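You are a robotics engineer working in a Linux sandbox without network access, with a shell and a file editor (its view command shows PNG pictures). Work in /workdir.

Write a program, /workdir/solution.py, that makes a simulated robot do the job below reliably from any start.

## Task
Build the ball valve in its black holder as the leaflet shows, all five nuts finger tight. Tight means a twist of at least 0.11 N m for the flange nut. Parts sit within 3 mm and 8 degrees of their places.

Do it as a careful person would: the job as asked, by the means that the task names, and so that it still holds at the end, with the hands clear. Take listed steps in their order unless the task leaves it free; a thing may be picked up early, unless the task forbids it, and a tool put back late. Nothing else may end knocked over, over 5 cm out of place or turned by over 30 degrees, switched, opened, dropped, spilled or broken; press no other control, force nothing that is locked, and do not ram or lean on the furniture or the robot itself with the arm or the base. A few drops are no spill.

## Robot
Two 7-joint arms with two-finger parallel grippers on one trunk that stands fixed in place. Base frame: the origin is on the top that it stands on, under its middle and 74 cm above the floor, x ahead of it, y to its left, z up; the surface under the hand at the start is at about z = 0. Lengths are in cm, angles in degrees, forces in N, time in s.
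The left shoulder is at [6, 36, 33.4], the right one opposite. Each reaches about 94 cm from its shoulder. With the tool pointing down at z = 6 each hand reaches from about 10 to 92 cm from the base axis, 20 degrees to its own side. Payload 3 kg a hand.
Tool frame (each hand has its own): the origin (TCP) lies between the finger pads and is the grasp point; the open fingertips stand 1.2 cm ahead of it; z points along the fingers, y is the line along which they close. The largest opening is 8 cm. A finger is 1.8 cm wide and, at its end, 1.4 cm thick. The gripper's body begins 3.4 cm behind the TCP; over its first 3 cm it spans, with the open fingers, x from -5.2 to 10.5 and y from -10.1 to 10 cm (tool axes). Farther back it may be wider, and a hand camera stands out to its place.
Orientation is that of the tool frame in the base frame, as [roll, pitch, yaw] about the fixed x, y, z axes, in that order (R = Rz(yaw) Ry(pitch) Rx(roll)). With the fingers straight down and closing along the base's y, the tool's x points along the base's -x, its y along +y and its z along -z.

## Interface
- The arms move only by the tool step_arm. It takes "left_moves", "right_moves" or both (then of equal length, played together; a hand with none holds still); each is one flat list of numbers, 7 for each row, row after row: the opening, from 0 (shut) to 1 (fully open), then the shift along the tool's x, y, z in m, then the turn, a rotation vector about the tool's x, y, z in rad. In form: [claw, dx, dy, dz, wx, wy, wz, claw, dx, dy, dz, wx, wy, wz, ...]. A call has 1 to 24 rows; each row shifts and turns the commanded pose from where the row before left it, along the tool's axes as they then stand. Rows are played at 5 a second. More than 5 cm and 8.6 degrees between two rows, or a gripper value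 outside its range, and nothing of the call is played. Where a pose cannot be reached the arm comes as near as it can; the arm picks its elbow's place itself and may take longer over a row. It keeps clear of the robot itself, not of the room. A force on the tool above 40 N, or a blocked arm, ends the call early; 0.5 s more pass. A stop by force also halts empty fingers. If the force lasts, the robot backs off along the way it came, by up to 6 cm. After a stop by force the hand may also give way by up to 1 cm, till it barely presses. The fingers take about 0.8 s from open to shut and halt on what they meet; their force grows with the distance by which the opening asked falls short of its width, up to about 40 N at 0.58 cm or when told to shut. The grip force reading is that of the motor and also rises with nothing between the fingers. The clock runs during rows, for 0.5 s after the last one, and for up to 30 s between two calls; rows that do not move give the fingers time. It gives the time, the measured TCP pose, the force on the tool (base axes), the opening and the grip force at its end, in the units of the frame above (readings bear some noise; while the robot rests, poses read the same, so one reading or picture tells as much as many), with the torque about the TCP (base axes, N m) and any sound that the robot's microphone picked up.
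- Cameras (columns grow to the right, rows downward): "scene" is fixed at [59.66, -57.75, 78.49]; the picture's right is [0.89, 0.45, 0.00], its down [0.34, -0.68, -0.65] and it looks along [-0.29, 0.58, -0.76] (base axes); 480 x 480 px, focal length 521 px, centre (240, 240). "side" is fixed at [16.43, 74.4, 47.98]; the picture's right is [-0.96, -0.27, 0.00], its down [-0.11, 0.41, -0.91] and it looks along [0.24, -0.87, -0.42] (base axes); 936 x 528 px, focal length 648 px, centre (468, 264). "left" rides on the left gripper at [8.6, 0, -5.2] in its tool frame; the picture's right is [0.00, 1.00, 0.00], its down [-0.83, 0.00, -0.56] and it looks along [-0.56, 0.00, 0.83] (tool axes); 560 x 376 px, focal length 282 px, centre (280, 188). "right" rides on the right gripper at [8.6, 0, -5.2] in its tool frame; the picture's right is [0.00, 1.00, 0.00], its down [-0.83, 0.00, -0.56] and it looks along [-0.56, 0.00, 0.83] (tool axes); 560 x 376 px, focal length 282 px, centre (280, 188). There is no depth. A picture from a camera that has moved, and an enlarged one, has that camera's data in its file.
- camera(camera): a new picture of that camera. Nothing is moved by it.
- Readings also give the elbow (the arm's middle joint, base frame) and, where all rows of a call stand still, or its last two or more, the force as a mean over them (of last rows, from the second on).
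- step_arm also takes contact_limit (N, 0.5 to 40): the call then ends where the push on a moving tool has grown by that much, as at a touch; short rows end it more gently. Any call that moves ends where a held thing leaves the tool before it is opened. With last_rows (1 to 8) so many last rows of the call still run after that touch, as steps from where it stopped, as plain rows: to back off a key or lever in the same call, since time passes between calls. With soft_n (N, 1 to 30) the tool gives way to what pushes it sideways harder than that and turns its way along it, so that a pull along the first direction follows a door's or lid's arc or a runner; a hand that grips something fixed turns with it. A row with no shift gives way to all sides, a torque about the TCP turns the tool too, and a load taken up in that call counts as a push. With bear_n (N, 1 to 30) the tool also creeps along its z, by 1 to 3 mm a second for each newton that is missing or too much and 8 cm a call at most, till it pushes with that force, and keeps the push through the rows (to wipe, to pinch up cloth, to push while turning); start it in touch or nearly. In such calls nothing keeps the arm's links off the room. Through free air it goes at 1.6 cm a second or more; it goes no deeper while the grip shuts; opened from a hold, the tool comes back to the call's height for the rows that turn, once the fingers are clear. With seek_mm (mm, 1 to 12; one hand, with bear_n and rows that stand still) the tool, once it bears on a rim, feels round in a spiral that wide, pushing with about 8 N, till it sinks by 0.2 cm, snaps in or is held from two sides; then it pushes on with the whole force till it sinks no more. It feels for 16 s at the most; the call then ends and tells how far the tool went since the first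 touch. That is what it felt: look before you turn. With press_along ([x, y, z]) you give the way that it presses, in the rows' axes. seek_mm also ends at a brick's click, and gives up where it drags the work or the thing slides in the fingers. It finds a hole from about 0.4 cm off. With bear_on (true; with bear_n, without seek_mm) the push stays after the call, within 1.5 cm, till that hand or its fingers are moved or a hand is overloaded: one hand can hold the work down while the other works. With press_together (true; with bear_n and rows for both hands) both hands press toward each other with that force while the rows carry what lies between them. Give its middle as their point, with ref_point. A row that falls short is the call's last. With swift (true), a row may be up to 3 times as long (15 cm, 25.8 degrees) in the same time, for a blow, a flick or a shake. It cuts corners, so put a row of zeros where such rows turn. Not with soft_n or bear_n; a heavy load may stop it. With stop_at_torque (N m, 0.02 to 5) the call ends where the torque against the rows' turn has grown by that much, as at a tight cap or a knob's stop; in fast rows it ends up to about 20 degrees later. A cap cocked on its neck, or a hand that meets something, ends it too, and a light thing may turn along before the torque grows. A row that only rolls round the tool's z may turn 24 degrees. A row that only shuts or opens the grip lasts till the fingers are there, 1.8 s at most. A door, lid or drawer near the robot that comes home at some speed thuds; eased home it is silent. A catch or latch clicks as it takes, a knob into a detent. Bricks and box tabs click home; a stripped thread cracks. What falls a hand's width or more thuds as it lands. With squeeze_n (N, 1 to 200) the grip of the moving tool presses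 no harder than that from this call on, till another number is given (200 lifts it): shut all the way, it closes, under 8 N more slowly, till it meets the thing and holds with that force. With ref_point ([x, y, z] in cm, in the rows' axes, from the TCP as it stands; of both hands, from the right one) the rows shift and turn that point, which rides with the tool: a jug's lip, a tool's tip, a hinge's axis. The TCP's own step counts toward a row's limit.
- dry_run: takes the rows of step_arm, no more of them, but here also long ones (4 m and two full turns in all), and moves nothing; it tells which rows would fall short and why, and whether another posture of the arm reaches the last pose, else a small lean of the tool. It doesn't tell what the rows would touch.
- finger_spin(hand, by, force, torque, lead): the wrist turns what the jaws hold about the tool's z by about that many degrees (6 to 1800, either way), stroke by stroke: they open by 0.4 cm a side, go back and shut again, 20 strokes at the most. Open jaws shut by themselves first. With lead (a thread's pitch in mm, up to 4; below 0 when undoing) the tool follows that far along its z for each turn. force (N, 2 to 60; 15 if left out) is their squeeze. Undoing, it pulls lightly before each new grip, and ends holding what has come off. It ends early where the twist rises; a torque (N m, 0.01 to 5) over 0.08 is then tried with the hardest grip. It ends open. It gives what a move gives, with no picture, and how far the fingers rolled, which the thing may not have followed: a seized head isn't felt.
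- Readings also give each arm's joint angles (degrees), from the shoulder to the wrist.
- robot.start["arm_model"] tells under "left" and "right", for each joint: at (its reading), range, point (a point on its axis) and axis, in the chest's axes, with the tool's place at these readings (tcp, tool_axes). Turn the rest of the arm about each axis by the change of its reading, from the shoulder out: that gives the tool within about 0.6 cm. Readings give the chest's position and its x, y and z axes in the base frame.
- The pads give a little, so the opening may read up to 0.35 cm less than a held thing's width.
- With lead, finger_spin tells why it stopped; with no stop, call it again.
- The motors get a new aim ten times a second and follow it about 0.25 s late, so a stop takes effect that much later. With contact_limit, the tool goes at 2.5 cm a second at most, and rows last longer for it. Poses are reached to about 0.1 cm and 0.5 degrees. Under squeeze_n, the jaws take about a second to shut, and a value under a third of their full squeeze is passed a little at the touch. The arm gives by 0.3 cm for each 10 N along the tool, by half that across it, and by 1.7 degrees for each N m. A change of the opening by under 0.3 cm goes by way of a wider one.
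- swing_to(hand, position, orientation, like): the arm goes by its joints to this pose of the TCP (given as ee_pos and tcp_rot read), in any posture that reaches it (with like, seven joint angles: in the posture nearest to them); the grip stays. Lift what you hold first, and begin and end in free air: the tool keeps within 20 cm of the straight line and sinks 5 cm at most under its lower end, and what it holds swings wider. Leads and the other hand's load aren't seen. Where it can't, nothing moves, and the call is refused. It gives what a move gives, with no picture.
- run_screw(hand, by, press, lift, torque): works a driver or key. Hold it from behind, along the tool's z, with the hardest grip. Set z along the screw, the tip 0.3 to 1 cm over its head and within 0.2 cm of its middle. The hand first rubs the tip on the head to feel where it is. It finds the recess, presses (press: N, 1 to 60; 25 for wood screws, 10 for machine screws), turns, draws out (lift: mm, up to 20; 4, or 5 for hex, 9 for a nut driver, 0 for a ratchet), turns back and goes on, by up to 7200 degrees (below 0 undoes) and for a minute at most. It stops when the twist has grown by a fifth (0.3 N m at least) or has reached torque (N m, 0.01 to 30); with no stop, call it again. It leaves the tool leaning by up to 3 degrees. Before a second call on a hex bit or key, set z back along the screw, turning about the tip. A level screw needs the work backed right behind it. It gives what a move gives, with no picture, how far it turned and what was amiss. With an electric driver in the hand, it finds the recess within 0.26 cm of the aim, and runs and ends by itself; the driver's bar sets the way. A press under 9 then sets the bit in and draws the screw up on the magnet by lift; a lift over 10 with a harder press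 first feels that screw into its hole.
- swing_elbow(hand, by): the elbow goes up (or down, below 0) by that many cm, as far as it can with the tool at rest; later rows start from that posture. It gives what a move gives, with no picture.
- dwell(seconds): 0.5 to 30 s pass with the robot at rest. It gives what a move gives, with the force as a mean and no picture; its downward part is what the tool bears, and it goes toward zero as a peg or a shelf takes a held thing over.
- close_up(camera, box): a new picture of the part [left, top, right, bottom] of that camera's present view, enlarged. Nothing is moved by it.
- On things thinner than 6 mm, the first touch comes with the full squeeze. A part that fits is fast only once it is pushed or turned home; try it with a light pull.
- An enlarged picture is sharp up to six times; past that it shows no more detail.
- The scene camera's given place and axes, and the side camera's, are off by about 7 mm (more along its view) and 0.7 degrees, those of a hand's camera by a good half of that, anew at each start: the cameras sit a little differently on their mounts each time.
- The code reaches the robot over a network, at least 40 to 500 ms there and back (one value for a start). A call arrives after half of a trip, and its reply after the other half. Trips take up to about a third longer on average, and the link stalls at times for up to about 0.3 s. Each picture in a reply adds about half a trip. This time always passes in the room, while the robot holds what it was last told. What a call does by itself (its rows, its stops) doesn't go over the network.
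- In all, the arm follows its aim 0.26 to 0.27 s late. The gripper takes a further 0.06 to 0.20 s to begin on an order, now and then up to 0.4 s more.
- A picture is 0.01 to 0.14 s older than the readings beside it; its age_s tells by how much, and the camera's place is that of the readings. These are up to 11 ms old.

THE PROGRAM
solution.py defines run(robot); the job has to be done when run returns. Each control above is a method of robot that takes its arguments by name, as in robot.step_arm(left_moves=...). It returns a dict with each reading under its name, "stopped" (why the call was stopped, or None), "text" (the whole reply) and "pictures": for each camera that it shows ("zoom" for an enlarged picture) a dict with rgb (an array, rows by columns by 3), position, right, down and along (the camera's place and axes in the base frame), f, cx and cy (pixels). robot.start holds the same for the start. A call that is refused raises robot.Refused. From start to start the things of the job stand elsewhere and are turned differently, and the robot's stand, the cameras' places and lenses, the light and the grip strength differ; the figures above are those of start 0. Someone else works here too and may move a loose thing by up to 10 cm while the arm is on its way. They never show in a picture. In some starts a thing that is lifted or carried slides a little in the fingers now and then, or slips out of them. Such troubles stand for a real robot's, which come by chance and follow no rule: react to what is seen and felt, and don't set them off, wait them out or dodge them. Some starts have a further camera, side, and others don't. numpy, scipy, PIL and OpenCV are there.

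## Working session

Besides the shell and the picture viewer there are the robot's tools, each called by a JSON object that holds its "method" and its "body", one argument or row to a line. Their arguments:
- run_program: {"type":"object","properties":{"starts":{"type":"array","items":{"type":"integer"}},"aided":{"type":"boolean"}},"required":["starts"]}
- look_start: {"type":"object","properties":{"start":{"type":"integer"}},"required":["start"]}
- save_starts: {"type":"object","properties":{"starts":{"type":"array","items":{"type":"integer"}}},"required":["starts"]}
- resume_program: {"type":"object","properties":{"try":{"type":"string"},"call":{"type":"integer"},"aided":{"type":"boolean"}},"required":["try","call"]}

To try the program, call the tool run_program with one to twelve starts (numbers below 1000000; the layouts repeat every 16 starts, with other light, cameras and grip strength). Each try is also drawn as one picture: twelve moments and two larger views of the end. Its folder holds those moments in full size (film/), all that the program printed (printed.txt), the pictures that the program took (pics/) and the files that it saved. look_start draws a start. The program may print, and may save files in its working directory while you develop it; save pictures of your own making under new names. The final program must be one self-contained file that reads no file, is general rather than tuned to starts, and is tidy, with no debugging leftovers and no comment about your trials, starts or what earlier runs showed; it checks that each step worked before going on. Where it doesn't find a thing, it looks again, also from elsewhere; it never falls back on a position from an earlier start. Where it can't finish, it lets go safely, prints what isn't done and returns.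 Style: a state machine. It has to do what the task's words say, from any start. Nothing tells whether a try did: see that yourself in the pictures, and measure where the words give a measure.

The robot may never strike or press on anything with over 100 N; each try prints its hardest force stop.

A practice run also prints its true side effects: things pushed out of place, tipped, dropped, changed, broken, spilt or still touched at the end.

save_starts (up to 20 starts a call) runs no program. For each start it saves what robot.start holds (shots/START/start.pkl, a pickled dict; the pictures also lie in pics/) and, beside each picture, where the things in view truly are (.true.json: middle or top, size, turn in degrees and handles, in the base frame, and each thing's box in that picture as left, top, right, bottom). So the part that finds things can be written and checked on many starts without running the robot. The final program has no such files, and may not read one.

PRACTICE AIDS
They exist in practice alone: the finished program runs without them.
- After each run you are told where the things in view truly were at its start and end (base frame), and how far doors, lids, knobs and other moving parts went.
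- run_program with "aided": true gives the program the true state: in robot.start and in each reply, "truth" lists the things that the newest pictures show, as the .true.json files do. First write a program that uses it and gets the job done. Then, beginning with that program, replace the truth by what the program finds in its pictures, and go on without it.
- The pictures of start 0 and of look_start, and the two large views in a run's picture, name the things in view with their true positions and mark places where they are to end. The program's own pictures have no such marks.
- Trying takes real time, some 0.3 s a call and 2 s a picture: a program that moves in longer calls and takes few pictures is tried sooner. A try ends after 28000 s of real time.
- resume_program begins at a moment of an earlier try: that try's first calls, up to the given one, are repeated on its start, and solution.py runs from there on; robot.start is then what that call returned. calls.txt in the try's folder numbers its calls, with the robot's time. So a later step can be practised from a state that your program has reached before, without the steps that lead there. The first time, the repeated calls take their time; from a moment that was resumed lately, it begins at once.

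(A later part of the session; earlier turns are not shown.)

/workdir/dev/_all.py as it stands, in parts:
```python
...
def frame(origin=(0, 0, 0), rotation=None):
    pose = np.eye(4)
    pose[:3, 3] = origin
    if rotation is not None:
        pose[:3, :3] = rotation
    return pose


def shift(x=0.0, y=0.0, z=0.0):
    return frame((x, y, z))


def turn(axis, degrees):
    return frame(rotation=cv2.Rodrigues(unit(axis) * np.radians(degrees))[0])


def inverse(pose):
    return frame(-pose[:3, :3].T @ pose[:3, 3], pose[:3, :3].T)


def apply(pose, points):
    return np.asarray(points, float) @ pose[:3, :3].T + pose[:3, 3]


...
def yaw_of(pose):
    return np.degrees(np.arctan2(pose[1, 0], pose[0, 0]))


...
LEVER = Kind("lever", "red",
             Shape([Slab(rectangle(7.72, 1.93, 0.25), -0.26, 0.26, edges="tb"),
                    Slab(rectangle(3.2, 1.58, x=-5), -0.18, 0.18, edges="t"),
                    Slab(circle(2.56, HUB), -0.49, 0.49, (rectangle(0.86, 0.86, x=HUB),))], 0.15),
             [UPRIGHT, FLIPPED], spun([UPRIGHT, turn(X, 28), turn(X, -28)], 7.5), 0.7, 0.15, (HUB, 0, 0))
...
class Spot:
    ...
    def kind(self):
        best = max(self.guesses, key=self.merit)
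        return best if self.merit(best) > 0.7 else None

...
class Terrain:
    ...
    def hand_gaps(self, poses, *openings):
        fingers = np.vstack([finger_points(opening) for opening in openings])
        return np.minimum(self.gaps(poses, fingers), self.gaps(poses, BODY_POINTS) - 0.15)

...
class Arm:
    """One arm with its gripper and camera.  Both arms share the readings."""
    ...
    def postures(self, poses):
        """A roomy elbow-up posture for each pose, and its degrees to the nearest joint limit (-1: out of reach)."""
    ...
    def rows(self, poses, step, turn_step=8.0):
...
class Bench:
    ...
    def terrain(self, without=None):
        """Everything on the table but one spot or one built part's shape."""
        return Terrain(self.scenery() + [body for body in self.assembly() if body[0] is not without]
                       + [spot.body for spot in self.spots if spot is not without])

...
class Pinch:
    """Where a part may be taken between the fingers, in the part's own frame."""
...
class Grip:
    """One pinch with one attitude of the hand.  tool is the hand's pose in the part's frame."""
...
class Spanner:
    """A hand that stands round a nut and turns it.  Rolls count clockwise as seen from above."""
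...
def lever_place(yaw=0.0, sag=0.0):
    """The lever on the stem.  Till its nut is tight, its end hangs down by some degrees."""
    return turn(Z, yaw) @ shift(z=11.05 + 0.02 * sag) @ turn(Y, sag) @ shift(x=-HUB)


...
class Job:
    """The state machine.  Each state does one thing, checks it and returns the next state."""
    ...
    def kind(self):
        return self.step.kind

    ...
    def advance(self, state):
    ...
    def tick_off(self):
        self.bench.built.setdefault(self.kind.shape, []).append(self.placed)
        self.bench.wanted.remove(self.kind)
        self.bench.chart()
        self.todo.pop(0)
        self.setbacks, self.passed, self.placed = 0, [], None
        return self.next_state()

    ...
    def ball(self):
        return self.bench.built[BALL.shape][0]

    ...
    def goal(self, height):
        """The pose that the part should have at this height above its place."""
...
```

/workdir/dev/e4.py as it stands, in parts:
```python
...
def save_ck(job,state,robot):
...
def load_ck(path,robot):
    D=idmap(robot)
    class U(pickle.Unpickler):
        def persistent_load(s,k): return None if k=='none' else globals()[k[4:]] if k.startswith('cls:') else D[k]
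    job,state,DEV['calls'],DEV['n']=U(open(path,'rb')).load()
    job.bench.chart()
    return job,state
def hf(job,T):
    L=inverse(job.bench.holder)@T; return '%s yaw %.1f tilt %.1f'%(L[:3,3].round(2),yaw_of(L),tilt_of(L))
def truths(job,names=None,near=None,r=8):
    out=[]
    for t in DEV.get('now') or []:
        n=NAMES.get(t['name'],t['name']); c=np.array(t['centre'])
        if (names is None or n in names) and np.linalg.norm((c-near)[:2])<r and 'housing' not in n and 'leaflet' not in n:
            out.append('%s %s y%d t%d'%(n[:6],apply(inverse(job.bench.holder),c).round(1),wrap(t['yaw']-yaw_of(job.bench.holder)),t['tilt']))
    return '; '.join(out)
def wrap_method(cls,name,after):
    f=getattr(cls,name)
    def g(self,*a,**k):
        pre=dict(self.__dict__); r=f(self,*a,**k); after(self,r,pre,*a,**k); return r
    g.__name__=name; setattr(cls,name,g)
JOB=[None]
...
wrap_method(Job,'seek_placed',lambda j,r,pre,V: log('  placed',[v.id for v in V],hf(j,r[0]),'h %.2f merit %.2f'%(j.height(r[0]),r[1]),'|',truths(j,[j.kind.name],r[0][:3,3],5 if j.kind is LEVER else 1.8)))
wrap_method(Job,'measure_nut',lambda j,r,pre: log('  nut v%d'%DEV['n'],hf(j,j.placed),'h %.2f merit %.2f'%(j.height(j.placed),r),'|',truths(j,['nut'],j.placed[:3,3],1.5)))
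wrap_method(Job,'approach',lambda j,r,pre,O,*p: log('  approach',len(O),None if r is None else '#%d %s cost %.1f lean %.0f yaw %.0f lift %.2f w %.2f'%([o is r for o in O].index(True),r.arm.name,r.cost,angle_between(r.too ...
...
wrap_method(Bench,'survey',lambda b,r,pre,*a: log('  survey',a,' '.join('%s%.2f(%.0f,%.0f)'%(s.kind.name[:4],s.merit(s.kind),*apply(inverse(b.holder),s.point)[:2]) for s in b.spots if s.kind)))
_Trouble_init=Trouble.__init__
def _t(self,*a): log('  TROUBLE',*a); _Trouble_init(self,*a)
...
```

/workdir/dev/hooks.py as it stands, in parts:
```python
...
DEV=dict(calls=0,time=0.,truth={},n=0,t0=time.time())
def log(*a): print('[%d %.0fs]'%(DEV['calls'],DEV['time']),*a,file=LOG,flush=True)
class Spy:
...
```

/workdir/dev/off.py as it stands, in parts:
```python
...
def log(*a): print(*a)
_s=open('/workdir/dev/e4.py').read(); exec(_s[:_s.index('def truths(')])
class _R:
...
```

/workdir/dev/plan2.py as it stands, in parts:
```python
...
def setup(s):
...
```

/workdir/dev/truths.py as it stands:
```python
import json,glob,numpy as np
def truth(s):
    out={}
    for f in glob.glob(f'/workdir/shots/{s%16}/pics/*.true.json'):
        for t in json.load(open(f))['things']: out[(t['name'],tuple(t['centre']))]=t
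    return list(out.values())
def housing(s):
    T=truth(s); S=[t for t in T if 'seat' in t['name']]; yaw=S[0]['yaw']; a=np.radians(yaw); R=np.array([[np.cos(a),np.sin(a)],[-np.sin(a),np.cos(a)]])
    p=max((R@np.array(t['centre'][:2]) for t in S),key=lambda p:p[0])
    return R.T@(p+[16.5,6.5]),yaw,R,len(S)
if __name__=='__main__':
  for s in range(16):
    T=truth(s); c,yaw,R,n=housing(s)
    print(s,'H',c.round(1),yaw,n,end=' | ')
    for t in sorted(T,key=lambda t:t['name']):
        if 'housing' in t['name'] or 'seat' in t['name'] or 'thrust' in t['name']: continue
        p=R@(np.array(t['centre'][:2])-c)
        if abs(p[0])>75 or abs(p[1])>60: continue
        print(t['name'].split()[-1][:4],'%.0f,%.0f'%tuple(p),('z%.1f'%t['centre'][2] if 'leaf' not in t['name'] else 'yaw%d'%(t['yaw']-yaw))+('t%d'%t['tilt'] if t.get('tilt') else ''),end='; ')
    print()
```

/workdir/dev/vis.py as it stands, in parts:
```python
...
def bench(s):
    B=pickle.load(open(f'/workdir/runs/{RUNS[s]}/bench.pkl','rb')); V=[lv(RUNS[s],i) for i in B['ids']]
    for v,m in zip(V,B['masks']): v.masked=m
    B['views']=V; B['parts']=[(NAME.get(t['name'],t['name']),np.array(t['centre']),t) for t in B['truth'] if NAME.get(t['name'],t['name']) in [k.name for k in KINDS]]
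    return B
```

```bash
cd /workdir; cat src/e_finding.py
```

```text
def calibrate(views, holder):
    """Find each hand camera's true mount and the holder's pose from each hand's views of the holder."""
    hands = list(views)
    guesses = [holder @ turn(Z, degrees) for degrees in (-3, -1.5, 0, 1.5, 3)]
    marks = HOLDER.rims[0, ::5]
    seen = {}
    for view in itertools.chain(*views.values()):
        view.pose = view.reported
        pose = search(HOLDER, guesses, [view], grid(2.0, 0.15), 0.15)[0][1]
        pose = fit(HOLDER_MARKS, pose, [view], (0.3, 0.3, 0.6, 1, 1, 1), (0.25, 0.15, 0.1))
        seen[view] = view.project(apply(pose, marks))
    spread = np.r_[1, 1, 0, 0, 0, 0.05, np.tile(np.repeat([0.5, 0.01], 3), len(hands))]
    steps, guess = np.zeros(len(spread)), holder
    for reach in (None, None, 0.15, 0.1, 0.07, 0.05, 0.05):
        blocks = []
        for k, hand in enumerate(hands):
            for view in views[hand]:
                view.pose = view.reported @ nudged(np.eye(4), steps[6 * k + 6:6 * k + 12])
                limit = max(2.5, (reach or 0.3) * view.scale(holder[:3, 3]))
                if reach:
                    points, pixels, normals = view.model_edges(HOLDER_MARKS, holder)
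                    offsets, worth = view.match(pixels, normals, limit)
                else:
                    points, normals = np.repeat(apply(holder, marks), 2, axis=0), np.tile(np.eye(2), (len(marks), 1))
                    offsets = (seen[view] - view.project(points[::2])).ravel()
                    worth = np.ones(len(points))
                gain = view.sensitivity(points, normals)
                slopes = np.zeros((len(points), len(spread)))
                slopes[:, :6] = np.c_[gain, np.cross(points - holder[:3, 3], gain)]
                slopes[:, 6 * k + 6:6 * k + 12] = -np.c_[gain @ view.pose[:3, :3],
                                                         np.cross(points - view.eye, gain) @ view.pose[:3, :3]]
                blocks.append(np.c_[np.c_[slopes, offsets] / limit, worth])
        rows = np.vstack(blocks)
        slopes, offsets, worth = rows[:, :-2], rows[:, -2], rows[:, -1]
        steps = spread * robust_solve(slopes * spread, offsets + slopes @ steps, worth, offsets * bool(reach))
        holder = nudged(guess, steps[:6])
    return {hand: nudged(np.eye(4), steps[6 * k + 6:6 * k + 12]) for k, hand in enumerate(hands)}, holder


def locate(kind, views, point, radius, ground, thorough=False):
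    """The pose of a part of this kind near the point, and the merit of that find."""
    radius += 0.25 * min(kind.reach - 1, 3)
    heights = np.arange(0, 1.7, 2.5 * kind.grain) if len(views) > 1 else (0.0, 0.8)
    floor = ground.height(point + grid(radius + 1, 1.0)).min()
    poses = [shift(*point[:2], floor - kind.lowest(rest)) @ rest for rest in kind.rests]
    spread = (0.2, 0.2, 0.3, 12, 12, 12) if len(views) > 1 else (0.2, 0.2, 0.1, 4, 4, 12)
    leaders = []
    for band in ([0.0], [0.8], heights) if thorough else (heights,):
        offsets = grid(radius, kind.grain * (2 if len(band) > 1 else 1.2), band)
        found = search(kind.shape, poses, views, offsets, 1.5 * kind.grain)
        tilts = [round(tilt_of(pose)) for _, pose in found]
        leaders += [pose for k, (_, pose) in enumerate(found) if k < 3 or tilts[k] not in tilts[:k]]
    pose, worth = best_fit(kind, leaders, views, spread)
    if thorough:
        poses = [frame(pose[:3, 3], rest[:3, :3]) for rest in kind.rests]
        found = search(kind.shape, poses, views, grid(0.12, 0.06, (-0.1, 0, 0.1)), 0.6 * kind.grain)
        pose, worth = best_fit(kind, [pose] + [each for _, each in found[:4]], views, spread)
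    return pose, worth


def best_fit(kind, poses, views, spread):
    reaches = kind.grain * np.array([3, 2.2, 1.5, 1, 0.7])
    fits = [fit(kind.shape, pose, views, spread, reaches) for pose in poses]
    return max(((pose, merit(kind, pose, views)) for pose in fits), key=lambda entry: entry[1])


def merit(kind, pose, views):
    """About 1 where the views show such a part in that pose, and well under 0.7 where they do not."""
    shown = max(view.shows(apply(pose, kind.shape.rims[0, ::3])).mean() for view in views)
    worth = support(kind.shape, pose, views) / kind.clarity * min(1.0, shown / 0.35)
    return worth if has_colour(kind, pose, views) else 0.6 * worth


def has_colour(kind, pose, views):
    """Whether the part's faces have its colour.  Brass may flare up white, and steel mirrors anything."""
    points, _, sides, faces = kind.shape.rims
    shades, shares = [], []
    for view in views:
        eye = apply(inverse(pose), view.eye)
        facing = ((eye - points) * faces).sum(1) > 0
        inner = apply(pose, (points - 0.18 * sides)[facing])
        outer = pose[:3, 3] + np.pad(circle(2 * kind.reach + 1).sample(0.5)[0], ((0, 0), (0, 1)))
        inner, outer = (view.rgb_at(spots[view.shows(spots)]) for spots in (inner, outer))
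        if len(inner) > 5:
            around = np.median(outer.sum(1) if len(outer) > 5 else inner.sum(1))
            if kind.colour == "black":
                around = max(around, np.median(view.rgb[::8, ::8].sum(-1)))
            shades.append(np.median(inner.sum(1)) / around)
            shares.append({name: pixels.mean() for name, pixels in view.colours(inner).items()})
    if not shades:
        return False
    strongest = {name: max(share[name] for share in shares) for name in shares[0]}
    if kind.colour in strongest:
        return strongest[kind.colour] > 0.3 or (kind.colour == "brass" and min(shades) > 1.25)
    if max(strongest.values()) > 0.5:
        return False
    return (max(shades) < 0.75) == (kind.colour == "black") or kind in (NUT, BALL)


def settled(kind, pose, views, ground):
    """The pose made exact if the part plainly stands flat on a level surface."""
    under = ground.height(apply(pose, kind.shape.rims[0]))
    for rest in (UPRIGHT, FLIPPED):
        tilt = align((pose @ rest)[:3, 2], Z)
        level = frame(pose[:3, 3], (tilt @ pose)[:3, :3])
        level[2, 3] += under.max() - kind.lowest(level)
        if np.ptp(under) < 0.1 and angle_of(tilt) < 20 / np.sqrt(kind.reach) and distance(level, pose) < 0.3:
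            level, worth = best_fit(kind, [level], views, (0.2, 0.2, 0.02, 0, 0, 10))
            if worth > merit(kind, pose, views) - 0.12:
                return level
    return pose


def slid(kind, pose, pinched, axis, view):
    """The pose of a part that is pinched at a point along an axis: this one, unless it has plainly sunk or tipped."""
    downward = unit(np.cross(axis, np.cross(axis, Z)))

    def worth(candidate):
        return support(kind.shape, candidate, [view], 0.06, downward) + support(kind.shape, candidate, [view], 0.06)

    def refined(start, freedom):
        tipping = np.r_[np.cross(axis, start[:3, 3] - pinched), axis]
        spread = np.array([np.r_[0.005 * X, 0, 0, 0], np.r_[0.005 * Y, 0, 0, 0], np.r_[0.02 * axis, 0, 0, 0],
                           np.r_[freedom * downward, 0, 0, 0], 0.3 * freedom * tipping]).T
        return fit(kind.shape, start, [view], spread, (0.15, 0.1, 0.06, 0.04))

    sunk = np.outer(np.arange(-0.1, 2.0, 0.08), downward)
    tipped = [frame(pinched) @ turn(axis, degrees) @ frame(-pinched) @ pose for degrees in range(-45, 46, 3)]
    poses = [refined(pose, 0.01), refined(max((frame(offset) @ pose for offset in sunk), key=worth), 0.03),
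             refined(search(kind.shape, tipped, [view], sunk, kind.grain)[0][1], 0.05)]
    best = np.argmax([worth(each) - handicap for each, handicap in zip(poses, (0, 0.2, 0.4))])
    changed = np.linalg.norm(apply(poses[best], kind.focus) - apply(pose, kind.focus)) > 0.25 \
        or angle_of(inverse(pose) @ poses[best]) > 6
    plain = support(kind.shape, poses[best], [view], 0.06) > 0.7 * kind.clarity
    return poses[best] if best and changed and plain else pose


def blobs(view, colour, least_area, height):
    """The middles of the patches of this colour that are at least so many square cm, the largest first."""
    mask = view.colours(cv2.blur(view.rgb, (3, 3)))[colour].astype(np.uint8) & (1 - view.masked)
    _, _, stats, middles = cv2.connectedComponentsWithStats(cv2.morphologyEx(mask, cv2.MORPH_CLOSE, np.ones((5, 5))))
    points = view.on_level(middles[1:], height)
    areas = stats[1:, cv2.CC_STAT_AREA] / np.array([view.scale(point) ** 2 for point in points])
    return [points[k] for k in np.argsort(-areas) if areas[k] > least_area]


def knots(view):
    """Points of the table round which edges run every way, each with its strength."""
    scale = view.scale(view.on_level(view.centre, 1.0))
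    zoom = min(1.0, round(10 / scale, 1))
    gx, gy = view.gradients(0.9, zoom)
    damping = 1 / (np.sqrt((gx * gx + gy * gy).sum(-1)) + 3)
    xx, xy, yy = (cv2.GaussianBlur((a * b).sum(-1) * damping, (0, 0), 0.7 * scale * zoom)
                  for a, b in ((gx, gx), (gx, gy), (gy, gy)))
    strength = (xx + yy) / 2 - np.hypot((xx - yy) / 2, xy)
    peaks = (strength == ndimage.maximum_filter(strength, int(1.1 * scale * zoom) | 1)) & (strength > 1.2)
    points = view.on_level((np.argwhere(peaks)[:, ::-1] + 0.5) / zoom - 0.5, 1.2)
    shown = view.shows(points, 8)
    return list(zip(strength[peaks][shown], points[shown]))


@dataclass(eq=False)
class Spot:
    """Something that lies about: for each kind that it might be, its pose and the merit of that guess."""
    point: np.ndarray
    guesses: dict
    views: list = field(default_factory=list)  # the close views, once it has been examined

    LUMP = Shape([Slab(circle(1.5), -0.6, 0.4)])

    @property
    def kind(self):
        best = max(self.guesses, key=self.merit)
        return best if self.merit(best) > 0.7 else None

    @property
    def pose(self):
        return frame(self.point) if self.kind is None else self.guesses[self.kind][0]

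    @property
    def body(self):
        return self.LUMP if self.kind is None else self.kind.shape, self.pose

    def merit(self, kind):
        return self.guesses[kind][1] if kind in self.guesses else 0.0

    def promise(self, kind):
        return 1.6 * self.merit(kind) - 0.6 * max(map(self.merit, self.guesses))

    def covers(self, point, margin):
        shape, pose = self.body
        return shape.depth(apply(inverse(pose), point * [1, 1, 0] + np.outer(np.arange(0, 12, 0.3), Z))).max() > -margin


def guess(kinds, views, point, radius, ground):
    return Spot(point, {kind: locate(kind, views, point, radius, ground) for kind in kinds})


def find_spots(views, area, known, wanted, ground):
    """The spots in these views that are not known yet, as guesses among the wanted kinds.

    area holds points that cover the part of the table that counts.
    """
    def showing(point):
        shown = [view for view in views if view.shows(point[None], 8)[0]]
        return sorted(shown, key=lambda view: np.linalg.norm(view.project(point) - view.centre))[:2]

    def strongest_knots():
        return sorted((knot for view in views for knot in knots(view)
                       if np.linalg.norm(area - knot[1], axis=1).min() < 3), key=lambda knot: -knot[0])

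    found = []
    for kind in [kind for kind in (GASKET, LEVER, BONNET) if kind in wanted]:
        if kind is BONNET:
            points = [point for _, point in strongest_knots()]
        else:
            points = [point for view in views for point in blobs(view, kind.colour, 5, 1.3)[:1]]
        spots = [guess([kind], showing(point), point, 1.5, ground) for point in points[:25] if showing(point)]
        best = max(spots, key=lambda spot: spot.merit(kind), default=None)
        if best and best.kind:
            found.append(best)
            for view in views:
                view.mask(kind.shape.solids, best.pose, 3)
    small = [kind for kind in wanted if kind not in (GASKET, LEVER, BONNET)]
    for strength, point in strongest_knots():
        kinds = small if strength > 3 else [kind for kind in small if kind is STEEL_WASHER]
        if kinds and not any(spot.covers(point, 0.5) for spot in known + found):
            found.append(guess(kinds, showing(point), point, 1.2, ground))
    return found


def find_holder(view):
    """The holder's pose, with its y axis away from the robot, or None."""
    brightness = view.rgb.max(-1).astype(np.float32)

    def surroundings(point):
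        pixels = view.project(point * [1, 1, 0] + np.c_[circle(11).sample(0.5)[0], np.ones(68)])
        return np.percentile(cv2.remap(brightness, pixels[None].astype(np.float32), None, cv2.INTER_LINEAR,
                                       borderMode=cv2.BORDER_REPLICATE), 30)

    found = [search(HOLDER, [shift(*point[:2]) @ turn(Z, yaw) for yaw in range(0, 180, 6)], [view], grid(4, 0.3), 0.25)[0]
             for point in sorted(blobs(view, "brass", 8, 4.5), key=surroundings)[:3]]
    if not found:
        return None
    pose = fit(HOLDER, max(found, key=lambda entry: entry[0])[1], [view], (0.5, 0.5, 0, 0, 0, 4), (0.6, 0.4, 0.3))
    if support(HOLDER, pose, [view], 0.25) < 0.6:
        return None
    return pose if pose[:2, 1] @ pose[:2, 3] > 0 else pose @ turn(Z, 180)


def find_leaflet(views, holder):
    """The leaflet's pose behind the holder, or None."""
    guesses = [holder @ shift(y=20) @ turn(Z, yaw) for yaw in np.arange(-16, 17, 2)]
    pose = search(LEAFLET, guesses, views, grid(17, 0.5), 0.5)[0][1]
    pose = fit(LEAFLET, pose, views, (1, 1, 0, 0, 0, 2), (0.8, 0.5, 0.4))
    return pose if support(LEAFLET, pose, views, 0.4) > 0.5 else None
```

```bash
cd /workdir; python3 - <<'E'
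from dev.sub import sub
f='dev/e4.py'
s=open(f).read()
i=s.index("wrap_method(Job,'measure_nut'"); j=s.index("\n",i)+1
s=s[:i]+'''wrap_method(Spanner,'measure',lambda p,r,pre: log('  nut v%d'%DEV['n'],hf(JOB[0],p.nut),'h %.2f'%p.height,'|',truths(JOB[0],['nut'],p.nut[:3,3],1.5),truths(JOB[0],['ball','lever'],p.nut[:3,3],6) if p.nut[2,3]>11 else ''))
wrap_method(Spanner,'spin',lambda p,r,pre,*a,**k: log('  spin',a,r))
_tighten=Spanner.tighten
def tighten(p):
    DEV['tq']=[]; r=_tighten(p); log('  tighten %.3f need %.3f turned %.0f'%(r,p.needed,p.turned),' '.join('%.0f/%.0f'%(100*o,1000*t) for o,t in DEV.pop('tq'))); return r
Spanner.tighten=tighten
_play=Arm.play
def play(a,rows,**o):
    r=_play(a,rows,**o)
    if 'tq' in DEV and rows[0][6]: DEV['tq'].append((a.opening,a.torque))
    return r
Arm.play=play
wrap_method(Job,'measure_lever',lambda j,r,pre: log('  lever v%d yaw %.1f'%(DEV['n'],r),hf(j,j.bench.built[LEVER.shape][0]),'|',truths(j,['ball','lever'],j.ball[:3,3],6)))
'''+s[j:]
i=s.index("_Trouble_init="); 
s=s[:i]+'''import builtins,sys,resource
def print(*a,**k):
    e=sys.exc_info()[1]
    log('  PRINT',*a)
    if e is not None and not isinstance(e,Trouble): log(traceback.format_exc())
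    builtins.print(*a,**k)
cv2.setNumThreads(1)
MAXSET=4; MAXREAL=4800
def STOP(job,state): return job.setbacks>=MAXSET or time.time()-DEV['t0']>MAXREAL
def run(robot):
    spy=Spy(robot); state='orient'
    try:
        if 'arm_model' in robot.start and not os.path.exists('/workdir/dev/resume_%s'%robot.start.get('time')): job=Job(spy)
        else:
            job,state=load_ck(open('/workdir/dev/resume.txt').read().strip(),spy)
            job.bench.arms[0].readings.update({k:v for k,v in robot.start.items() if k!='pictures'})
        JOB[0]=job; state=getattr(job,state)
        while state:
            log(state.__name__.upper(),job.kind.name if job.todo else '','cpu %.0f real %.0f rss %d'%(time.process_time(),time.time()-DEV['t0'],resource.getrusage(0).ru_maxrss/1024))
            if state.__name__ not in ('tick_off','recover'): save_ck(job,state.__name__,spy)
            if STOP and STOP(job,state): break
            state=job.advance(state)
        print('left:',len(job.todo),'sim %.0f cpu %.0f'%(DEV['time'],time.process_time()))
    except Exception: log(traceback.format_exc()); print(traceback.format_exc()[-300:])
'''
open(f,'w').write(s)
E
cat /tmp/p4a.txt /tmp/p4b.txt; df -h /workdir | tail -1; du -sh runs; free -m; nproc
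```

```text
/dev/vda        252G  4.1G   78G   5% /
2.6G	runs
               total        used        free      shared  buff/cache   available
Mem:            3984         639        3283          13         286        3344
Swap:              0           0           0
2
```

```bash
cd /workdir; sleep 45; cat /tmp/p4a.txt /tmp/p4b.txt; cat src/d_vision.py
```

```text
# ---------------------------------------------------------------- pictures and edge fitting


class View:
    """A picture and its camera's pose.

    Pixels that bulky things cover are masked out; blockers are bodies close to what is looked at.
    """

    def __init__(self, picture, mount=None):
        self.rgb = np.ascontiguousarray(picture["rgb"])
        self.f = picture["f"]
        self.centre = np.array([picture["cx"], picture["cy"]]) - 0.5
        axes = np.column_stack([picture["right"], picture["down"], picture["along"]])
        self.reported = frame(picture["position"], Rotation.from_matrix(axes).as_matrix())
        self.pose = self.reported if mount is None else self.reported @ mount
        self.size = np.array(self.rgb.shape[1::-1])
        self.masked = np.zeros(self.rgb.shape[:2], np.uint8)
        self.blockers = []
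        self._gradients, self._responses = {}, {}

    @property
    def eye(self):
        return self.pose[:3, 3]

    def project(self, points):
        local = (np.asarray(points, float) - self.eye) @ self.pose[:3, :3]
        return local[..., :2] / np.maximum(local[..., 2:], 1e-3) * self.f + self.centre

    def ray(self, pixels):
        xy = (np.asarray(pixels, float) - self.centre) / self.f
        return np.concatenate([xy, np.ones_like(xy[..., :1])], axis=-1) @ self.pose[:3, :3].T

    def on_level(self, pixels, z):
        ray = self.ray(pixels)
        return self.eye + ray * (z - self.eye[2]) / np.minimum(ray[..., 2:], -1e-3)

    def scale(self, point):
        """Pixels to the cm at a point."""
        return self.f / max((point - self.eye) @ self.pose[:3, 2], 1.0)

    def silhouette(self, slabs, pose):
        covered = np.zeros_like(self.masked)
        for slab in slabs:
            points = apply(pose, slab.hull())
            ahead = (points - self.eye) @ self.pose[:3, 2]
            if ahead.max() > 1:
                farthest = points[np.argmax(ahead)]
                share = np.clip((ahead.max() - 1) / np.maximum(ahead.max() - ahead, 1e-6), 0, 1)
                pixels = self.project(farthest + share[:, None] * (points - farthest))
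                cv2.fillConvexPoly(covered, cv2.convexHull(np.round(pixels).astype(np.int32)), 1)
        return covered

    def mask(self, slabs, pose, margin=0):
        """Mask what the slabs cover, and so many pixels round it."""
        self.masked |= cv2.dilate(self.silhouette(slabs, pose), np.ones((2 * margin + 1,) * 2, np.uint8))

    def shows(self, points, margin=3):
        pixels = self.project(points)
        shown = ((pixels > margin) & (pixels < self.size - 1 - margin)).all(-1)
        shown[shown] = self.masked[tuple(pixels[shown].astype(int).T[::-1])] == 0
        for shape, pose in self.blockers:
            back = inverse(pose)
            shown[shown] = ~shape.hides(apply(back, points[shown]), apply(back, self.eye))
        return shown

    def without(self, shape, others=()):
        """The same picture with this shape no longer among the blockers, and with further ones."""
        view = copy.copy(self)
        view.blockers = [body for body in self.blockers if body[0] is not shape] + list(others)
        return view

    def rgb_at(self, points):
        return self.rgb[tuple(np.round(self.project(points)).astype(int).T[::-1])].astype(np.float32)

    def colours(self, rgb):
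        """Which of these pixels of the picture are plainly green, red or of brass."""
        sample = self.rgb[::8, ::8].astype(np.float32) + 6
        red, green, blue = np.moveaxis(rgb.astype(np.float32) + 6, -1, 0)
        blue = blue * np.clip(np.median(sample[..., 1] / sample[..., 2]), 0.8, 1.15)
        is_red = (red > 1.7 * green) & (green < 1.35 * blue)
        return {"green": (green > 1.15 * blue) & (green > 1.25 * red),
                "red": is_red,
                "brass": (red > 1.35 * blue) & (red > 0.85 * green) & ~is_red}

    def gradients(self, blur, zoom=1.0):
        if (blur, zoom) not in self._gradients:
            image = np.sqrt(self.rgb.astype(np.float32) + 8) * 20
            image = cv2.GaussianBlur(cv2.resize(image, None, fx=zoom, fy=zoom, interpolation=cv2.INTER_AREA), (0, 0), blur)
            self._gradients[blur, zoom] = [cv2.Sobel(image, cv2.CV_32F, *order) * (blur / 8) for order in ((1, 0), (0, 1))]
        return self._gradients[blur, zoom]

    def responses(self, zoom):
        """For eight directions, how surely an edge runs across each pixel of the shrunken picture."""
        if zoom not in self._responses:
            gx, gy = self.gradients(0.9, zoom)
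            xx, xy, yy = (gx * gx).sum(-1), (gx * gy).sum(-1), (gy * gy).sum(-1)
            maps = []
            for angle in np.arange(8) * np.pi / 8:
                c, s = float(np.cos(angle)), float(np.sin(angle))
                strength = np.sqrt(np.maximum(4 * (c * c * xx + 2 * c * s * xy + s * s * yy) - 3 * (xx + yy), 0))
                worth = strength / (strength + 6)
                maps.append(np.pad(worth - 0.5 * cv2.blur(worth, (9, 9)), 1))
            self._responses[zoom] = np.array(maps)
        return self._responses[zoom]

    def sweep(self, shape, pose, offsets, grain):
        """The summed edge response of the shape at each offset from the pose, and its number of points."""
        points, _, normals = self.model_edges(shape, pose)
        step = len(points) // 120 + 1
        zoom = min(1.0, round(1 / (grain * self.scale(pose[:3, 3])), 1) or 0.1)
        maps = self.responses(zoom)
        direction = np.round(np.arctan2(normals[::step, 1], normals[::step, 0]) * 8 / np.pi).astype(int) % 8
        local = ((points[::step] - self.eye) @ self.pose[:3, :3]).astype(np.float32)
        moved = (offsets @ self.pose[:3, :3]).astype(np.float32)
        gain = np.float32(self.f * zoom) / np.maximum(local[:, 2, None] + moved[:, 2], 1)
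        column, row = (np.clip((local[:, k, None] + moved[:, k]) * gain + float((self.centre[k] + 0.5) * zoom + 1),
                               0, maps.shape[2 - k] - 1).astype(np.int32) for k in (0, 1))
        index = (direction[:, None] * maps.shape[1] + row) * maps.shape[2] + column
        return maps.ravel()[index].sum(0) * step, len(points)

    def edge_strength(self, pixels, normals, blur):
        """The contrast across the normals at these pixels (n, k, 2), less that along them."""
        gx, gy = (cv2.remap(g, pixels.astype(np.float32), None, cv2.INTER_LINEAR) for g in self.gradients(blur))
        nx, ny = normals[:, 0, None, None], normals[:, 1, None, None]
        across = ((gx * nx + gy * ny) ** 2).sum(-1)
        along = ((gy * nx - gx * ny) ** 2).sum(-1)
        return np.sqrt(np.maximum(across - 3 * along, 0))

    def model_edges(self, shape, pose):
        """The shape's edge points that show here, their pixels and their normals in the picture."""
        points, tangents = shape.edges(apply(inverse(pose), self.eye))
        points, tangents = apply(pose, points), tangents @ pose[:3, :3].T
        shown = self.shows(points)
        points, tangents = points[shown], tangents[shown]
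        pixels = self.project(points)
        direction = unit(self.project(points + 0.01 * tangents) - pixels)
        return points, pixels, direction[:, ::-1] * [1, -1]

    def match(self, pixels, normals, reach):
        """For each model edge, the offset of the likeliest picture edge within reach, and its weight."""
        blur = 1.0 if reach < 8 else 1.6
        offsets = np.linspace(-reach, reach, 2 * int(np.ceil(reach / blur * 1.5)) + 1)
        strength = self.edge_strength(pixels[:, None] + offsets[:, None] * normals[:, None], normals, blur)
        before, here, after = strength[:, :-2], strength[:, 1:-1], strength[:, 2:]
        worth = here / (here + 6) * (here > before) * (here >= after) * (here > 0.8)
        best = np.argmax(worth * np.exp(-(offsets[1:-1] / reach) ** 2), axis=1)
        rows = np.arange(len(pixels))
        a, b, c = before[rows, best], here[rows, best], after[rows, best]
        fine = np.clip((c - a) / (2 * np.maximum(2 * b - a - c, 1e-6)), -0.5, 0.5)
        return offsets[best + 1] + fine * (offsets[1] - offsets[0]), worth[rows, best]

    def sensitivity(self, points, normals):
        """How many pixels each edge moves along its normal per cm that its point moves."""
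        local = (points - self.eye) @ self.pose[:3, :3]
        inward = -(normals * local[:, :2]).sum(1) / local[:, 2]
        return np.c_[normals, inward] * (self.f / local[:, 2:]) @ self.pose[:3, :3].T


def grid(radius, step, heights=(0.0,)):
    """Offsets that fill a level disc at each of the heights."""
    ticks = np.arange(-round(radius / step), round(radius / step) + 1) * step
    offsets = np.array(list(itertools.product(ticks, ticks, heights)))
    return offsets[np.hypot(offsets[:, 0], offsets[:, 1]) <= radius + step / 2]


def search(shape, poses, views, offsets, grain):
    """Each pose moved by the offset that best puts its edges on those in the views; the best comes first."""
    found = []
    for pose in poses:
        sums, counts = zip(*(view.sweep(shape, pose, offsets, grain) for view in views))
        scores = (np.sum(sums, axis=0) - 0.1 * sum(counts)) / np.sqrt(sum(counts) + 20)
        found.append((float(scores.max()), frame(offsets[np.argmax(scores)]) @ pose))
    return sorted(found, key=lambda entry: -entry[0])


def fit(shape, pose, views, spread, reaches=(0.3, 0.2, 0.12, 0.07, 0.05), prior=None):
    """Pull the shape's edges onto those in the views.

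    spread gives how far the pose may plausibly lie from the prior: three shifts (cm) and three turns
    (degrees) along the base axes, or a 6 x 6 matrix whose columns are such steps (cm and rad).
    """
    prior = pose if prior is None else prior
    if np.ndim(spread) == 1:
        spread = np.diag(np.r_[spread[:3], np.radians(spread[3:])])
    for reach in reaches:
        blocks = []
        for view in views:
            points, pixels, normals = view.model_edges(shape, pose)
            if len(points) >= 5:
                limit = max(2.5, reach * view.scale(pose[:3, 3]))
                offsets, worth = view.match(pixels, normals, limit)
                gain = view.sensitivity(points, normals)
                slopes = np.c_[gain, np.cross(points - pose[:3, 3], gain)]
                blocks.append(np.c_[np.c_[slopes, offsets] / limit, worth])
        if not blocks:
            break
        rows = np.vstack(blocks)
        moved = np.r_[pose[:3, 3] - prior[:3, 3], rotvec(pose @ inverse(prior))]
        amounts = robust_solve(rows[:, :6] @ spread, rows[:, 6] + rows[:, :6] @ moved, rows[:, 7], rows[:, 6])
        pose = nudged(prior, spread @ amounts)
    return pose


def robust_solve(slopes, offsets, worth, misfit):
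    """Least squares that shrugs off stray matches; each unknown has a prior of one."""
    for width in (1.0, 0.6, 0.4, 0.3, 0.25):
        weights = 4 * worth / (1 + (misfit / width) ** 2) ** 1.5
        normal = slopes.T @ (slopes * weights[:, None]) + np.eye(slopes.shape[1])
        amounts = np.linalg.solve(normal, slopes.T @ (weights * offsets))
        misfit = offsets - slopes @ amounts
    return amounts


def support(shape, pose, views, slack=0.04, along=None):
    """The share of the shape's visible edges that the views bear out.

    With along, each edge counts by how much a shift in that direction would move it.
    """
    borne, total = 0.0, 5.0 if along is None else 1.0
    for view in views:
        points, pixels, normals = view.model_edges(shape, pose)
        if len(points) >= 5:
            scale = view.scale(pose[:3, 3])
            limit = max(1.0, slack * scale)
            offsets, worth = view.match(pixels, normals, 2 * limit + 1)
            counts = np.ones(len(points)) if along is None else (view.sensitivity(points, normals) @ along / scale) ** 2
            borne += counts @ (np.minimum(2.5 * worth, 1) * np.exp(-(offsets / limit) ** 4 / 2))
            total += counts.sum()
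    return float(borne / total)
```

```bash
cd /workdir; sleep 30; cat /tmp/p4a.txt /tmp/p4b.txt; ps aux | grep plan4 | head
```

```text
11 8s ball t100 w0 1/4.6l l28 bite0.6 0s | gask t11 w0 6/3.7r l2 bite0.9 1s | spin 2 1.7 | spin 2 1.7 | spin 2 1.7 | square 4 0.2 lift 0.02 | leve t7 w0 3/2.0l l7 bite1.0 1s | steady [('r', -58, 21), ('r', -48, 23)]
10 7s spin 2 1.8 | nut t0 w0 6/2.9l l29 bite1.0 1s | spin 2 1.8 | square 4 0.1 lift 0.02 | steady []
7 10s spin 2 1.7 | spin 2 2.1 | spin 2 1.7 | spin 2 1.8 | square 4 0.4 lift 0.02 | steady [('r', -58, 15), ('r', -48, 17)] | spin 4 1.6
13 9s nut t42 w0 2/3.1r l21 bite0.6 0s | spin 2 2.1 | spin 2 1.6 | spin 1 2.2 | spin 2 1.7 | pack t0 w0 4/4.0r l29 bite0.7 1s | square 4 0.4 lift 0.02 | leve t0 w0 5/3.3r l0 bite1.0 1s | steady [('r', -58, 13), ('r', -69, 16)] | spin 4 1.7
8 9s nut t0 w0 2/2.9l l9 bite0.7 0s | spin 2 1.7 | spin 2 1.7 | square 4 0.1 lift 0.02 | steady [('r', -58, 17), ('r', -49, 18)]
9 7s spin 2 1.7 | spin 2 1.6 | spin 2 1.7 | square 4 0.1 lift 0.02 | steady [('r', -58, 21), ('r', -49, 23)]
12 9s spin 2 1.7 | spin 2 1.7 | spin 2 1.7 | glan t44 w0 2/2.0l l14 bite1.0 0s | square 4 0.2 lift 0.02 | steady [('r', -58, 21), ('r', -49, 23)]
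15 12s spin 4 1.6 | spin 2 1.9 | square 4 0.2 lift 0.02 | steady [('r', -58, 36), ('r', -49, 32)]
agent     2360  0.0  0.0   7696  3264 ?        S    13:51   0:00 timeout 1500 python3 dev/plan4.py 1 3 5 6 14 0 2 4
agent     2483  0.0  0.0   4320  2672 ?        S    13:53   0:00 grep plan4
```

```bash
cd /workdir; export OMP_NUM_THREADS=1; cat > /tmp/s10.py <<'E'
exec(open('/workdir/dev/plan2.py').read().split("if __name__")[0])
for s in range(16):
    j=setup(s); b=j.bench; print(s,b.holder[:2,3].round(),round(yaw_of(b.holder)),apply(inverse(b.holder),b.leaflet[:3,3]).round(),end=' | ')
    if s!=10: continue
    b.spots=[]
    while len(j.todo)>1:
        j.placed=j.goal(0); j.tick_off()
    lever=b.holder@lever_place(0,3.5); terrain=b.terrain(without=LEVER.shape)
    pinch=Pinch((2.7, 0, 0), 1.93, (0.9, 0.26), 1.2, ())
    print()
    for (yaw, side), slant in itertools.product(((0, 1), (180, -1)), (25, 35, 45, 55, 65, 75)):
        grip = Grip(LEVER, pinch, yaw, side * slant); T=lever@grip.tool
        print(yaw,slant,terrain.hand_gaps(T[None], 4.0)[0].round(1),[a.postures(np.array([T,shift(z=8)@T]))[1].round() for a in b.arms],T[:3,3].round(),T[:3,2].round(2))
E
python3 /tmp/s10.py; cat /tmp/p4a.txt
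```

```text
0 [36.  1.] -90 [-6. 17.  0.] | 1 [36. 11.] -90 [-10.  14.   0.] | 2 [32. -9.] -45 [ 2. 18.  0.] | 3 [31.  6.] -90 [ 1. 17.  0.] | 4 [36.  6.] -90 [-5. 18.  0.] | 5 [36. 11.] -90 [-2. 13.  0.] | 6 [31.  6.] -90 [ 5. 18.  0.] | 7 [31.  6.] -90 [ 3. 17.  0.] | 8 [36.  1.] -90 [-12.  15.   0.] | 9 [36.  6.] -90 [-0. 17.  0.] | 10 [31. -4.] -90 [ 6. 19.  0.] | 
0 25 [9.  9.  8.6] [array([65., 72.]), array([9., 2.])] [ 31. -14.  11.] [ 0.    0.48 -0.88]
0 35 [9.  9.  8.6] [array([58., 65.]), array([8., 2.])] [ 31. -14.  11.] [ 0.    0.62 -0.78]
0 45 [8.6 8.6 8.2] [array([51., 58.]), array([7., 1.])] [ 31. -14.  11.] [ 0.    0.75 -0.66]
0 55 [7.5 7.  7. ] [array([42., 49.]), array([7., 1.])] [ 31. -14.  11.] [ 0.    0.85 -0.52]
0 65 [5.9 5.9 5.9] [array([31., 39.]), array([8., 2.])] [ 31. -14.  11.] [ 0.    0.93 -0.37]
0 75 [4.9 4.9 4.9] [array([-1., 24.]), array([10.,  3.])] [ 31. -14.  11.] [ 0.    0.98 -0.2 ]
180 25 [8.7 8.6 8.6] [array([16., 14.]), array([9., 2.])] [ 31. -14.  11.] [ 0.    0.48 -0.88]
180 35 [6.6 6.6 6.2] [array([16., 15.]), array([8., 1.])] [ 31. -14.  11.] [ 0.    0.62 -0.78]
180 45 [4.3 4.3 4.3] [array([16., 14.]), array([7., 1.])] [ 31. -14.  11.] [ 0.    0.75 -0.66]
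180 55 [2.8 2.8 2.5] [array([15., 13.]), array([7., 1.])] [ 31. -14.  11.] [ 0.    0.85 -0.52]
180 65 [1.3 1.3 1.3] [array([12., 11.]), array([8., 2.])] [ 31. -14.  11.] [ 0.    0.93 -0.37]
180 75 [-0.  -0.  -0.5] [array([-1.,  0.]), array([10.,  3.])] [ 31. -14.  11.] [ 0.    0.98 -0.2 ]
11 [36.  6.] -90 [ 9. 15.  0.] | 12 [36.  6.] -90 [ 2. 19.  0.] | 13 [ 36. -19.] -90 [ 7. 18.  0.] | 14 [36. 11.] -90 [-4. 17.  0.] | 15 [32. -9.] -45 [ 4. 14.  0.] | 1 12s spin 2 1.8 | spin 2 2.1 | spin 2 1.7 | spin 2 1.7 | pack t40 w0 2/2.6r l10 bite0.8 0s | square 4 0.3 lift 0.02 | nut t99 w1 6/5.2l l16 bite1.0 1s >t101 drop0.0 at[23. -8.] t101 w1 6/3.8l l18 bite0.9 2s >t29 drop0.6 at[-45.  -0.] t0 w0 6/1.3l l9 bite1.0 0s | steady [('r', -58, 27), ('r', -49, 29)] | spin 4 1.6
3 13s spin 2 1.7 | spin 2 2.1 | nut t101 w1 1/5.7l l18 bite1.0 0s >t101 drop0.0 at[-43.  20.] t101 w1 6/3.8l l18 bite0.9 2s >t29 drop0.6 at[-45.   5.] t0 w0 6/1.7l l19 bite1.0 0s | spin 2 1.6 | spin 2 1.8 | square 4 0.3 lift 0.02 | steady [('r', -58, 15), ('r', -49, 17)] | spin 4 1.6
5 18s nut t101 w1 3/5.2l l31 bite1.0 1s >t101 drop0.0 at[-45.  12.] t101 w1 6/3.9l l18 bite0.9 2s >t29 drop0.6 at[-45.  -5.] t0 w0 6/1.8l l19 bite1.0 1s | spin 2 1.8 | spin 2 2.1 | spin 2 1.7 | spin 2 1.7 | square 4 0.3 lift 0.02 | stee t0 w0 3/2.6l l7 bite0.8 0s | nut t101 w1 2/4.4l l44 bite0.9 1s >t29 drop0.6 at[22. -7.] t0 w0 6/1.0l l0 bite1.0 0s | steady [('r', -58, 27), ('r', -48, 29)] | spin 4 1.6
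6 18s gask t11 w0 5/3.1r l3 bite1.0 2s | nut t97 w1 3/8.1l l22 bite0.9 1s >t101 drop0.0 at[-45.   5.] t101 w1 6/5.7l l31 bite1.0 3s >t101 drop0.0 at[-42.  20.] t101 w1 6/3.9l l18 bite0.9 2s >t29 drop0.6 at[-45.   5.] t0 w0 6/1.6l l19 bite1.0 0s | spin 2 1.7 | spin 2 2.1 | nut t41 w0 3/3.0l l19 bite0.8 0s | spin 2 1.7 | nut t37 w0 6/1.8l l18 bite1.0 0s | spin 2 1.8 | square 4 0.3 lift 0.02 | leve t21 w1 2/2.6l l9 bite0.7 1s >t0 drop0.5 at[-30.  23.] t0 w0 3/0.2l l0 bite1.0 0s | steady [('r', -58, 15), ('r', -49, 17)] | spin 4 1.6
14 13s gask t0 w0 6/2.5l l7 bite1.0 1s | spin 2 1.8 | nut t0 w0 6/2.7r l20 bite1.0 0s | spin 2 2.1 | spin 2 1.7 | spin 2 1.7 | square 4 0.3 lift 0.02 | nut t101 w1 2/5.4l l31 bite1.0 0s >t101 drop0.0 at[-45.  12.] t101 w1 6/3.9l l18 bite0.9 2s >t29 drop0.6 at[-45.  12.] t0 w0 6/0.8l l0 bite1.0 0s | steady [('r', -58, 27), ('r', -49, 29)] | spin 4 1.6
0 9s spin 2 1.7 | spin 2 1.7 | square 4 0.1 lift 0.02 | steady [('r', -58, 17), ('r', -49, 18)]
2 10s gask t6 w0 1/2.1r l5 bite1.0 1s | bonn t5 w0 6/1.0l l5 bite1.0 2s | spin 4 1.6 | spin 2 1.9 | glan t32 w0 4/1.4l l3 bite1.0 0s | square 4 0.2 lift 0.02 | steady [('r', -58, 36), ('r', -48, 32)]
4 10s spin 2 1.7 | spin 2 1.6 | spin 2 1.7 | square 4 0.2 lift 0.02 | steady [('r', -58, 21), ('r', -49, 23)]
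```

```bash
cd /workdir; export OMP_NUM_THREADS=1; cat src/f_kinematics.py; cat >> /tmp/s10.py <<'E'
    a=b.arms[1]; print(np.degrees(a.chain.ranges).round().T if hasattr(a.chain,'ranges') else a.chain.__dict__.keys())
    for sl in (25,55):
      for skew in (0,-15,15):
        T=lever@Grip(LEVER, pinch, 0, sl).tool; T=frame(T[:3,3])@turn(Z,skew)@frame(-T[:3,3])@T
        J,M=a.postures(np.array([shift(z=h)@T for h in (0,4.5,8,12,16,22)])); print(sl,skew,M.round(),np.degrees(J[2]).round())
E
python3 /tmp/s10.py | tail -9
```

```text
# ---------------------------------------------------------------- kinematics


class Chain:
    """One arm's joints; all methods work on many postures at once."""

    EASY = np.radians([0, 0, 0, 110, 0, 70, -45])
    PULL = np.array([0.2, 0.3, 1.0, 0.2, 0.5, 0.3, 0.1])

    def __init__(self, model, chest):
        self.zero = np.radians(model["at"])
        self.low, self.high = np.radians(model["range"]).T
        self.points = apply(chest, model["point"])
        self.axes = unit(model["axis"]) @ chest[:3, :3].T
        axes = Rotation.from_matrix(np.transpose(model["tool_axes"])).as_matrix()
        self.tool = chest @ frame(model["tcp"], axes)
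        self.cross = np.array([np.cross(np.eye(3), axis) for axis in self.axes])

    def forward(self, joints):
        """The tool poses, and each joint's point and axis."""
        delta = (joints - self.zero)[..., None, None]
        turns = np.eye(3) + np.sin(delta) * self.cross + (1 - np.cos(delta)) * (self.cross @ self.cross)
        moves = np.zeros(turns.shape[:2] + (4, 4))
        moves[..., :3, :3] = turns
        moves[..., :3, 3] = self.points - np.einsum("njab,jb->nja", turns, self.points)
        moves[..., 3, 3] = 1
        for k in range(1, 7):
            moves[:, k] = moves[:, k - 1] @ moves[:, k]
        points = np.einsum("njab,jb->nja", moves[..., :3, :3], self.points) + moves[..., :3, 3]
        return moves[:, 6] @ self.tool, points, np.einsum("njab,jb->nja", moves[..., :3, :3], self.axes)

    def solve(self, goals, seeds, rounds=40, ease=0.0):
        """Postures near the seeds that reach the goals, and which of them do."""
        joints = np.array(seeds, float)
        for k in range(rounds + 1):
            tools, points, axes = self.forward(joints)
            twist = Rotation.from_matrix(goals[:, :3, :3] @ tools[:, :3, :3].transpose(0, 2, 1)).as_rotvec()
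            error = np.c_[(goals[:, :3, 3] - tools[:, :3, 3]) / 30, twist]
            if k == rounds:
                return joints, np.abs(error).max(1) < 0.004
            jacobian = np.concatenate([np.cross(axes, tools[:, None, :3, 3] - points) / 30, axes], axis=2)
            mapping = jacobian @ np.linalg.inv(jacobian.transpose(0, 2, 1) @ jacobian + 0.002 * np.eye(6))
            crowding = np.maximum(self.low + 0.3 - joints, 0) - np.maximum(joints - self.high + 0.3, 0)
            wish = (ease * self.PULL * (self.EASY - joints) + 0.5 * crowding) * (k < rounds - 4)
            step = wish + np.einsum("nja,na->nj", mapping, error - np.einsum("nja,nj->na", jacobian, wish))
            step /= np.maximum(np.abs(step).max(1, keepdims=True) / 0.5, 1)
            joints = np.clip(joints + step, self.low, self.high)

    def margin(self, joints, first=0):
        """Degrees left to the nearest limit of the joints from the first on."""
        return np.degrees(np.minimum(joints - self.low, self.high - joints)[..., first:].min(-1))

    def seeds(self, goals, elbow=0.0):
        """Elbow-up first guesses that face the goals."""
        seeds = np.tile(self.EASY, (len(goals), 1))
        sight = goals[:, :3, 3] - 21 * goals[:, :3, 2] - self.points[0]
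        seeds[:, 0] = (np.arctan2(sight[:, 1], sight[:, 0]) - np.radians(elbow)) * self.axes[0, 2]
        seeds[:, 2] = np.radians(elbow) * self.axes[0, 2]
        tools, _, axes = self.forward(seeds)
        rolled = np.einsum("na,na->n", np.cross(tools[:, :3, 1], goals[:, :3, 1]), axes[:, 6])
        seeds[:, 6] += np.arctan2(rolled, np.einsum("na,na->n", tools[:, :3, 1], goals[:, :3, 1]))
        return np.clip(seeds, self.low, self.high)


180 75 [-0.  -0.  -0.5] [array([-1.,  0.]), array([10.,  3.])] [ 31. -14.  11.] [ 0.    0.98 -0.2 ]
dict_keys(['zero', 'low', 'high', 'points', 'axes', 'tool', 'cross'])
25 0 [9. 4. 2. 2. 3. 8.] [ 30. -26.  11. 172.  65.  29.  74.]
25 -15 [10.  4.  0. -1.  0.  5.] [ 36. -26.  12. 174.  73.  19.  84.]
25 15 [ 9.  6.  5.  6.  8. 12.] [ 25. -24.  11. 169.  56.  38.  63.]
55 0 [ 7.  3.  1. -1. -1.  1.] [ 26. -20.  -4. 173.  93.  51.  33.]
55 -15 [ 3.  0. -1. -1. -1. -1.] [ 37. -25.  -8. 174. 115.  39.  29.]
55 15 [12.  9.  7.  6.  6.  9.] [ 19. -14.  -2. 167.  76.  61.  32.]
11 [36.  6.] -90 [ 9. 15.  0.] | 12 [36.  6.] -90 [ 2. 19.  0.] | 13 [ 36. -19.] -90 [ 7. 18.  0.] | 14 [36. 11.] -90 [-4. 17.  0.] | 15 [32. -9.] -45 [ 4. 14.  0.] | 
```

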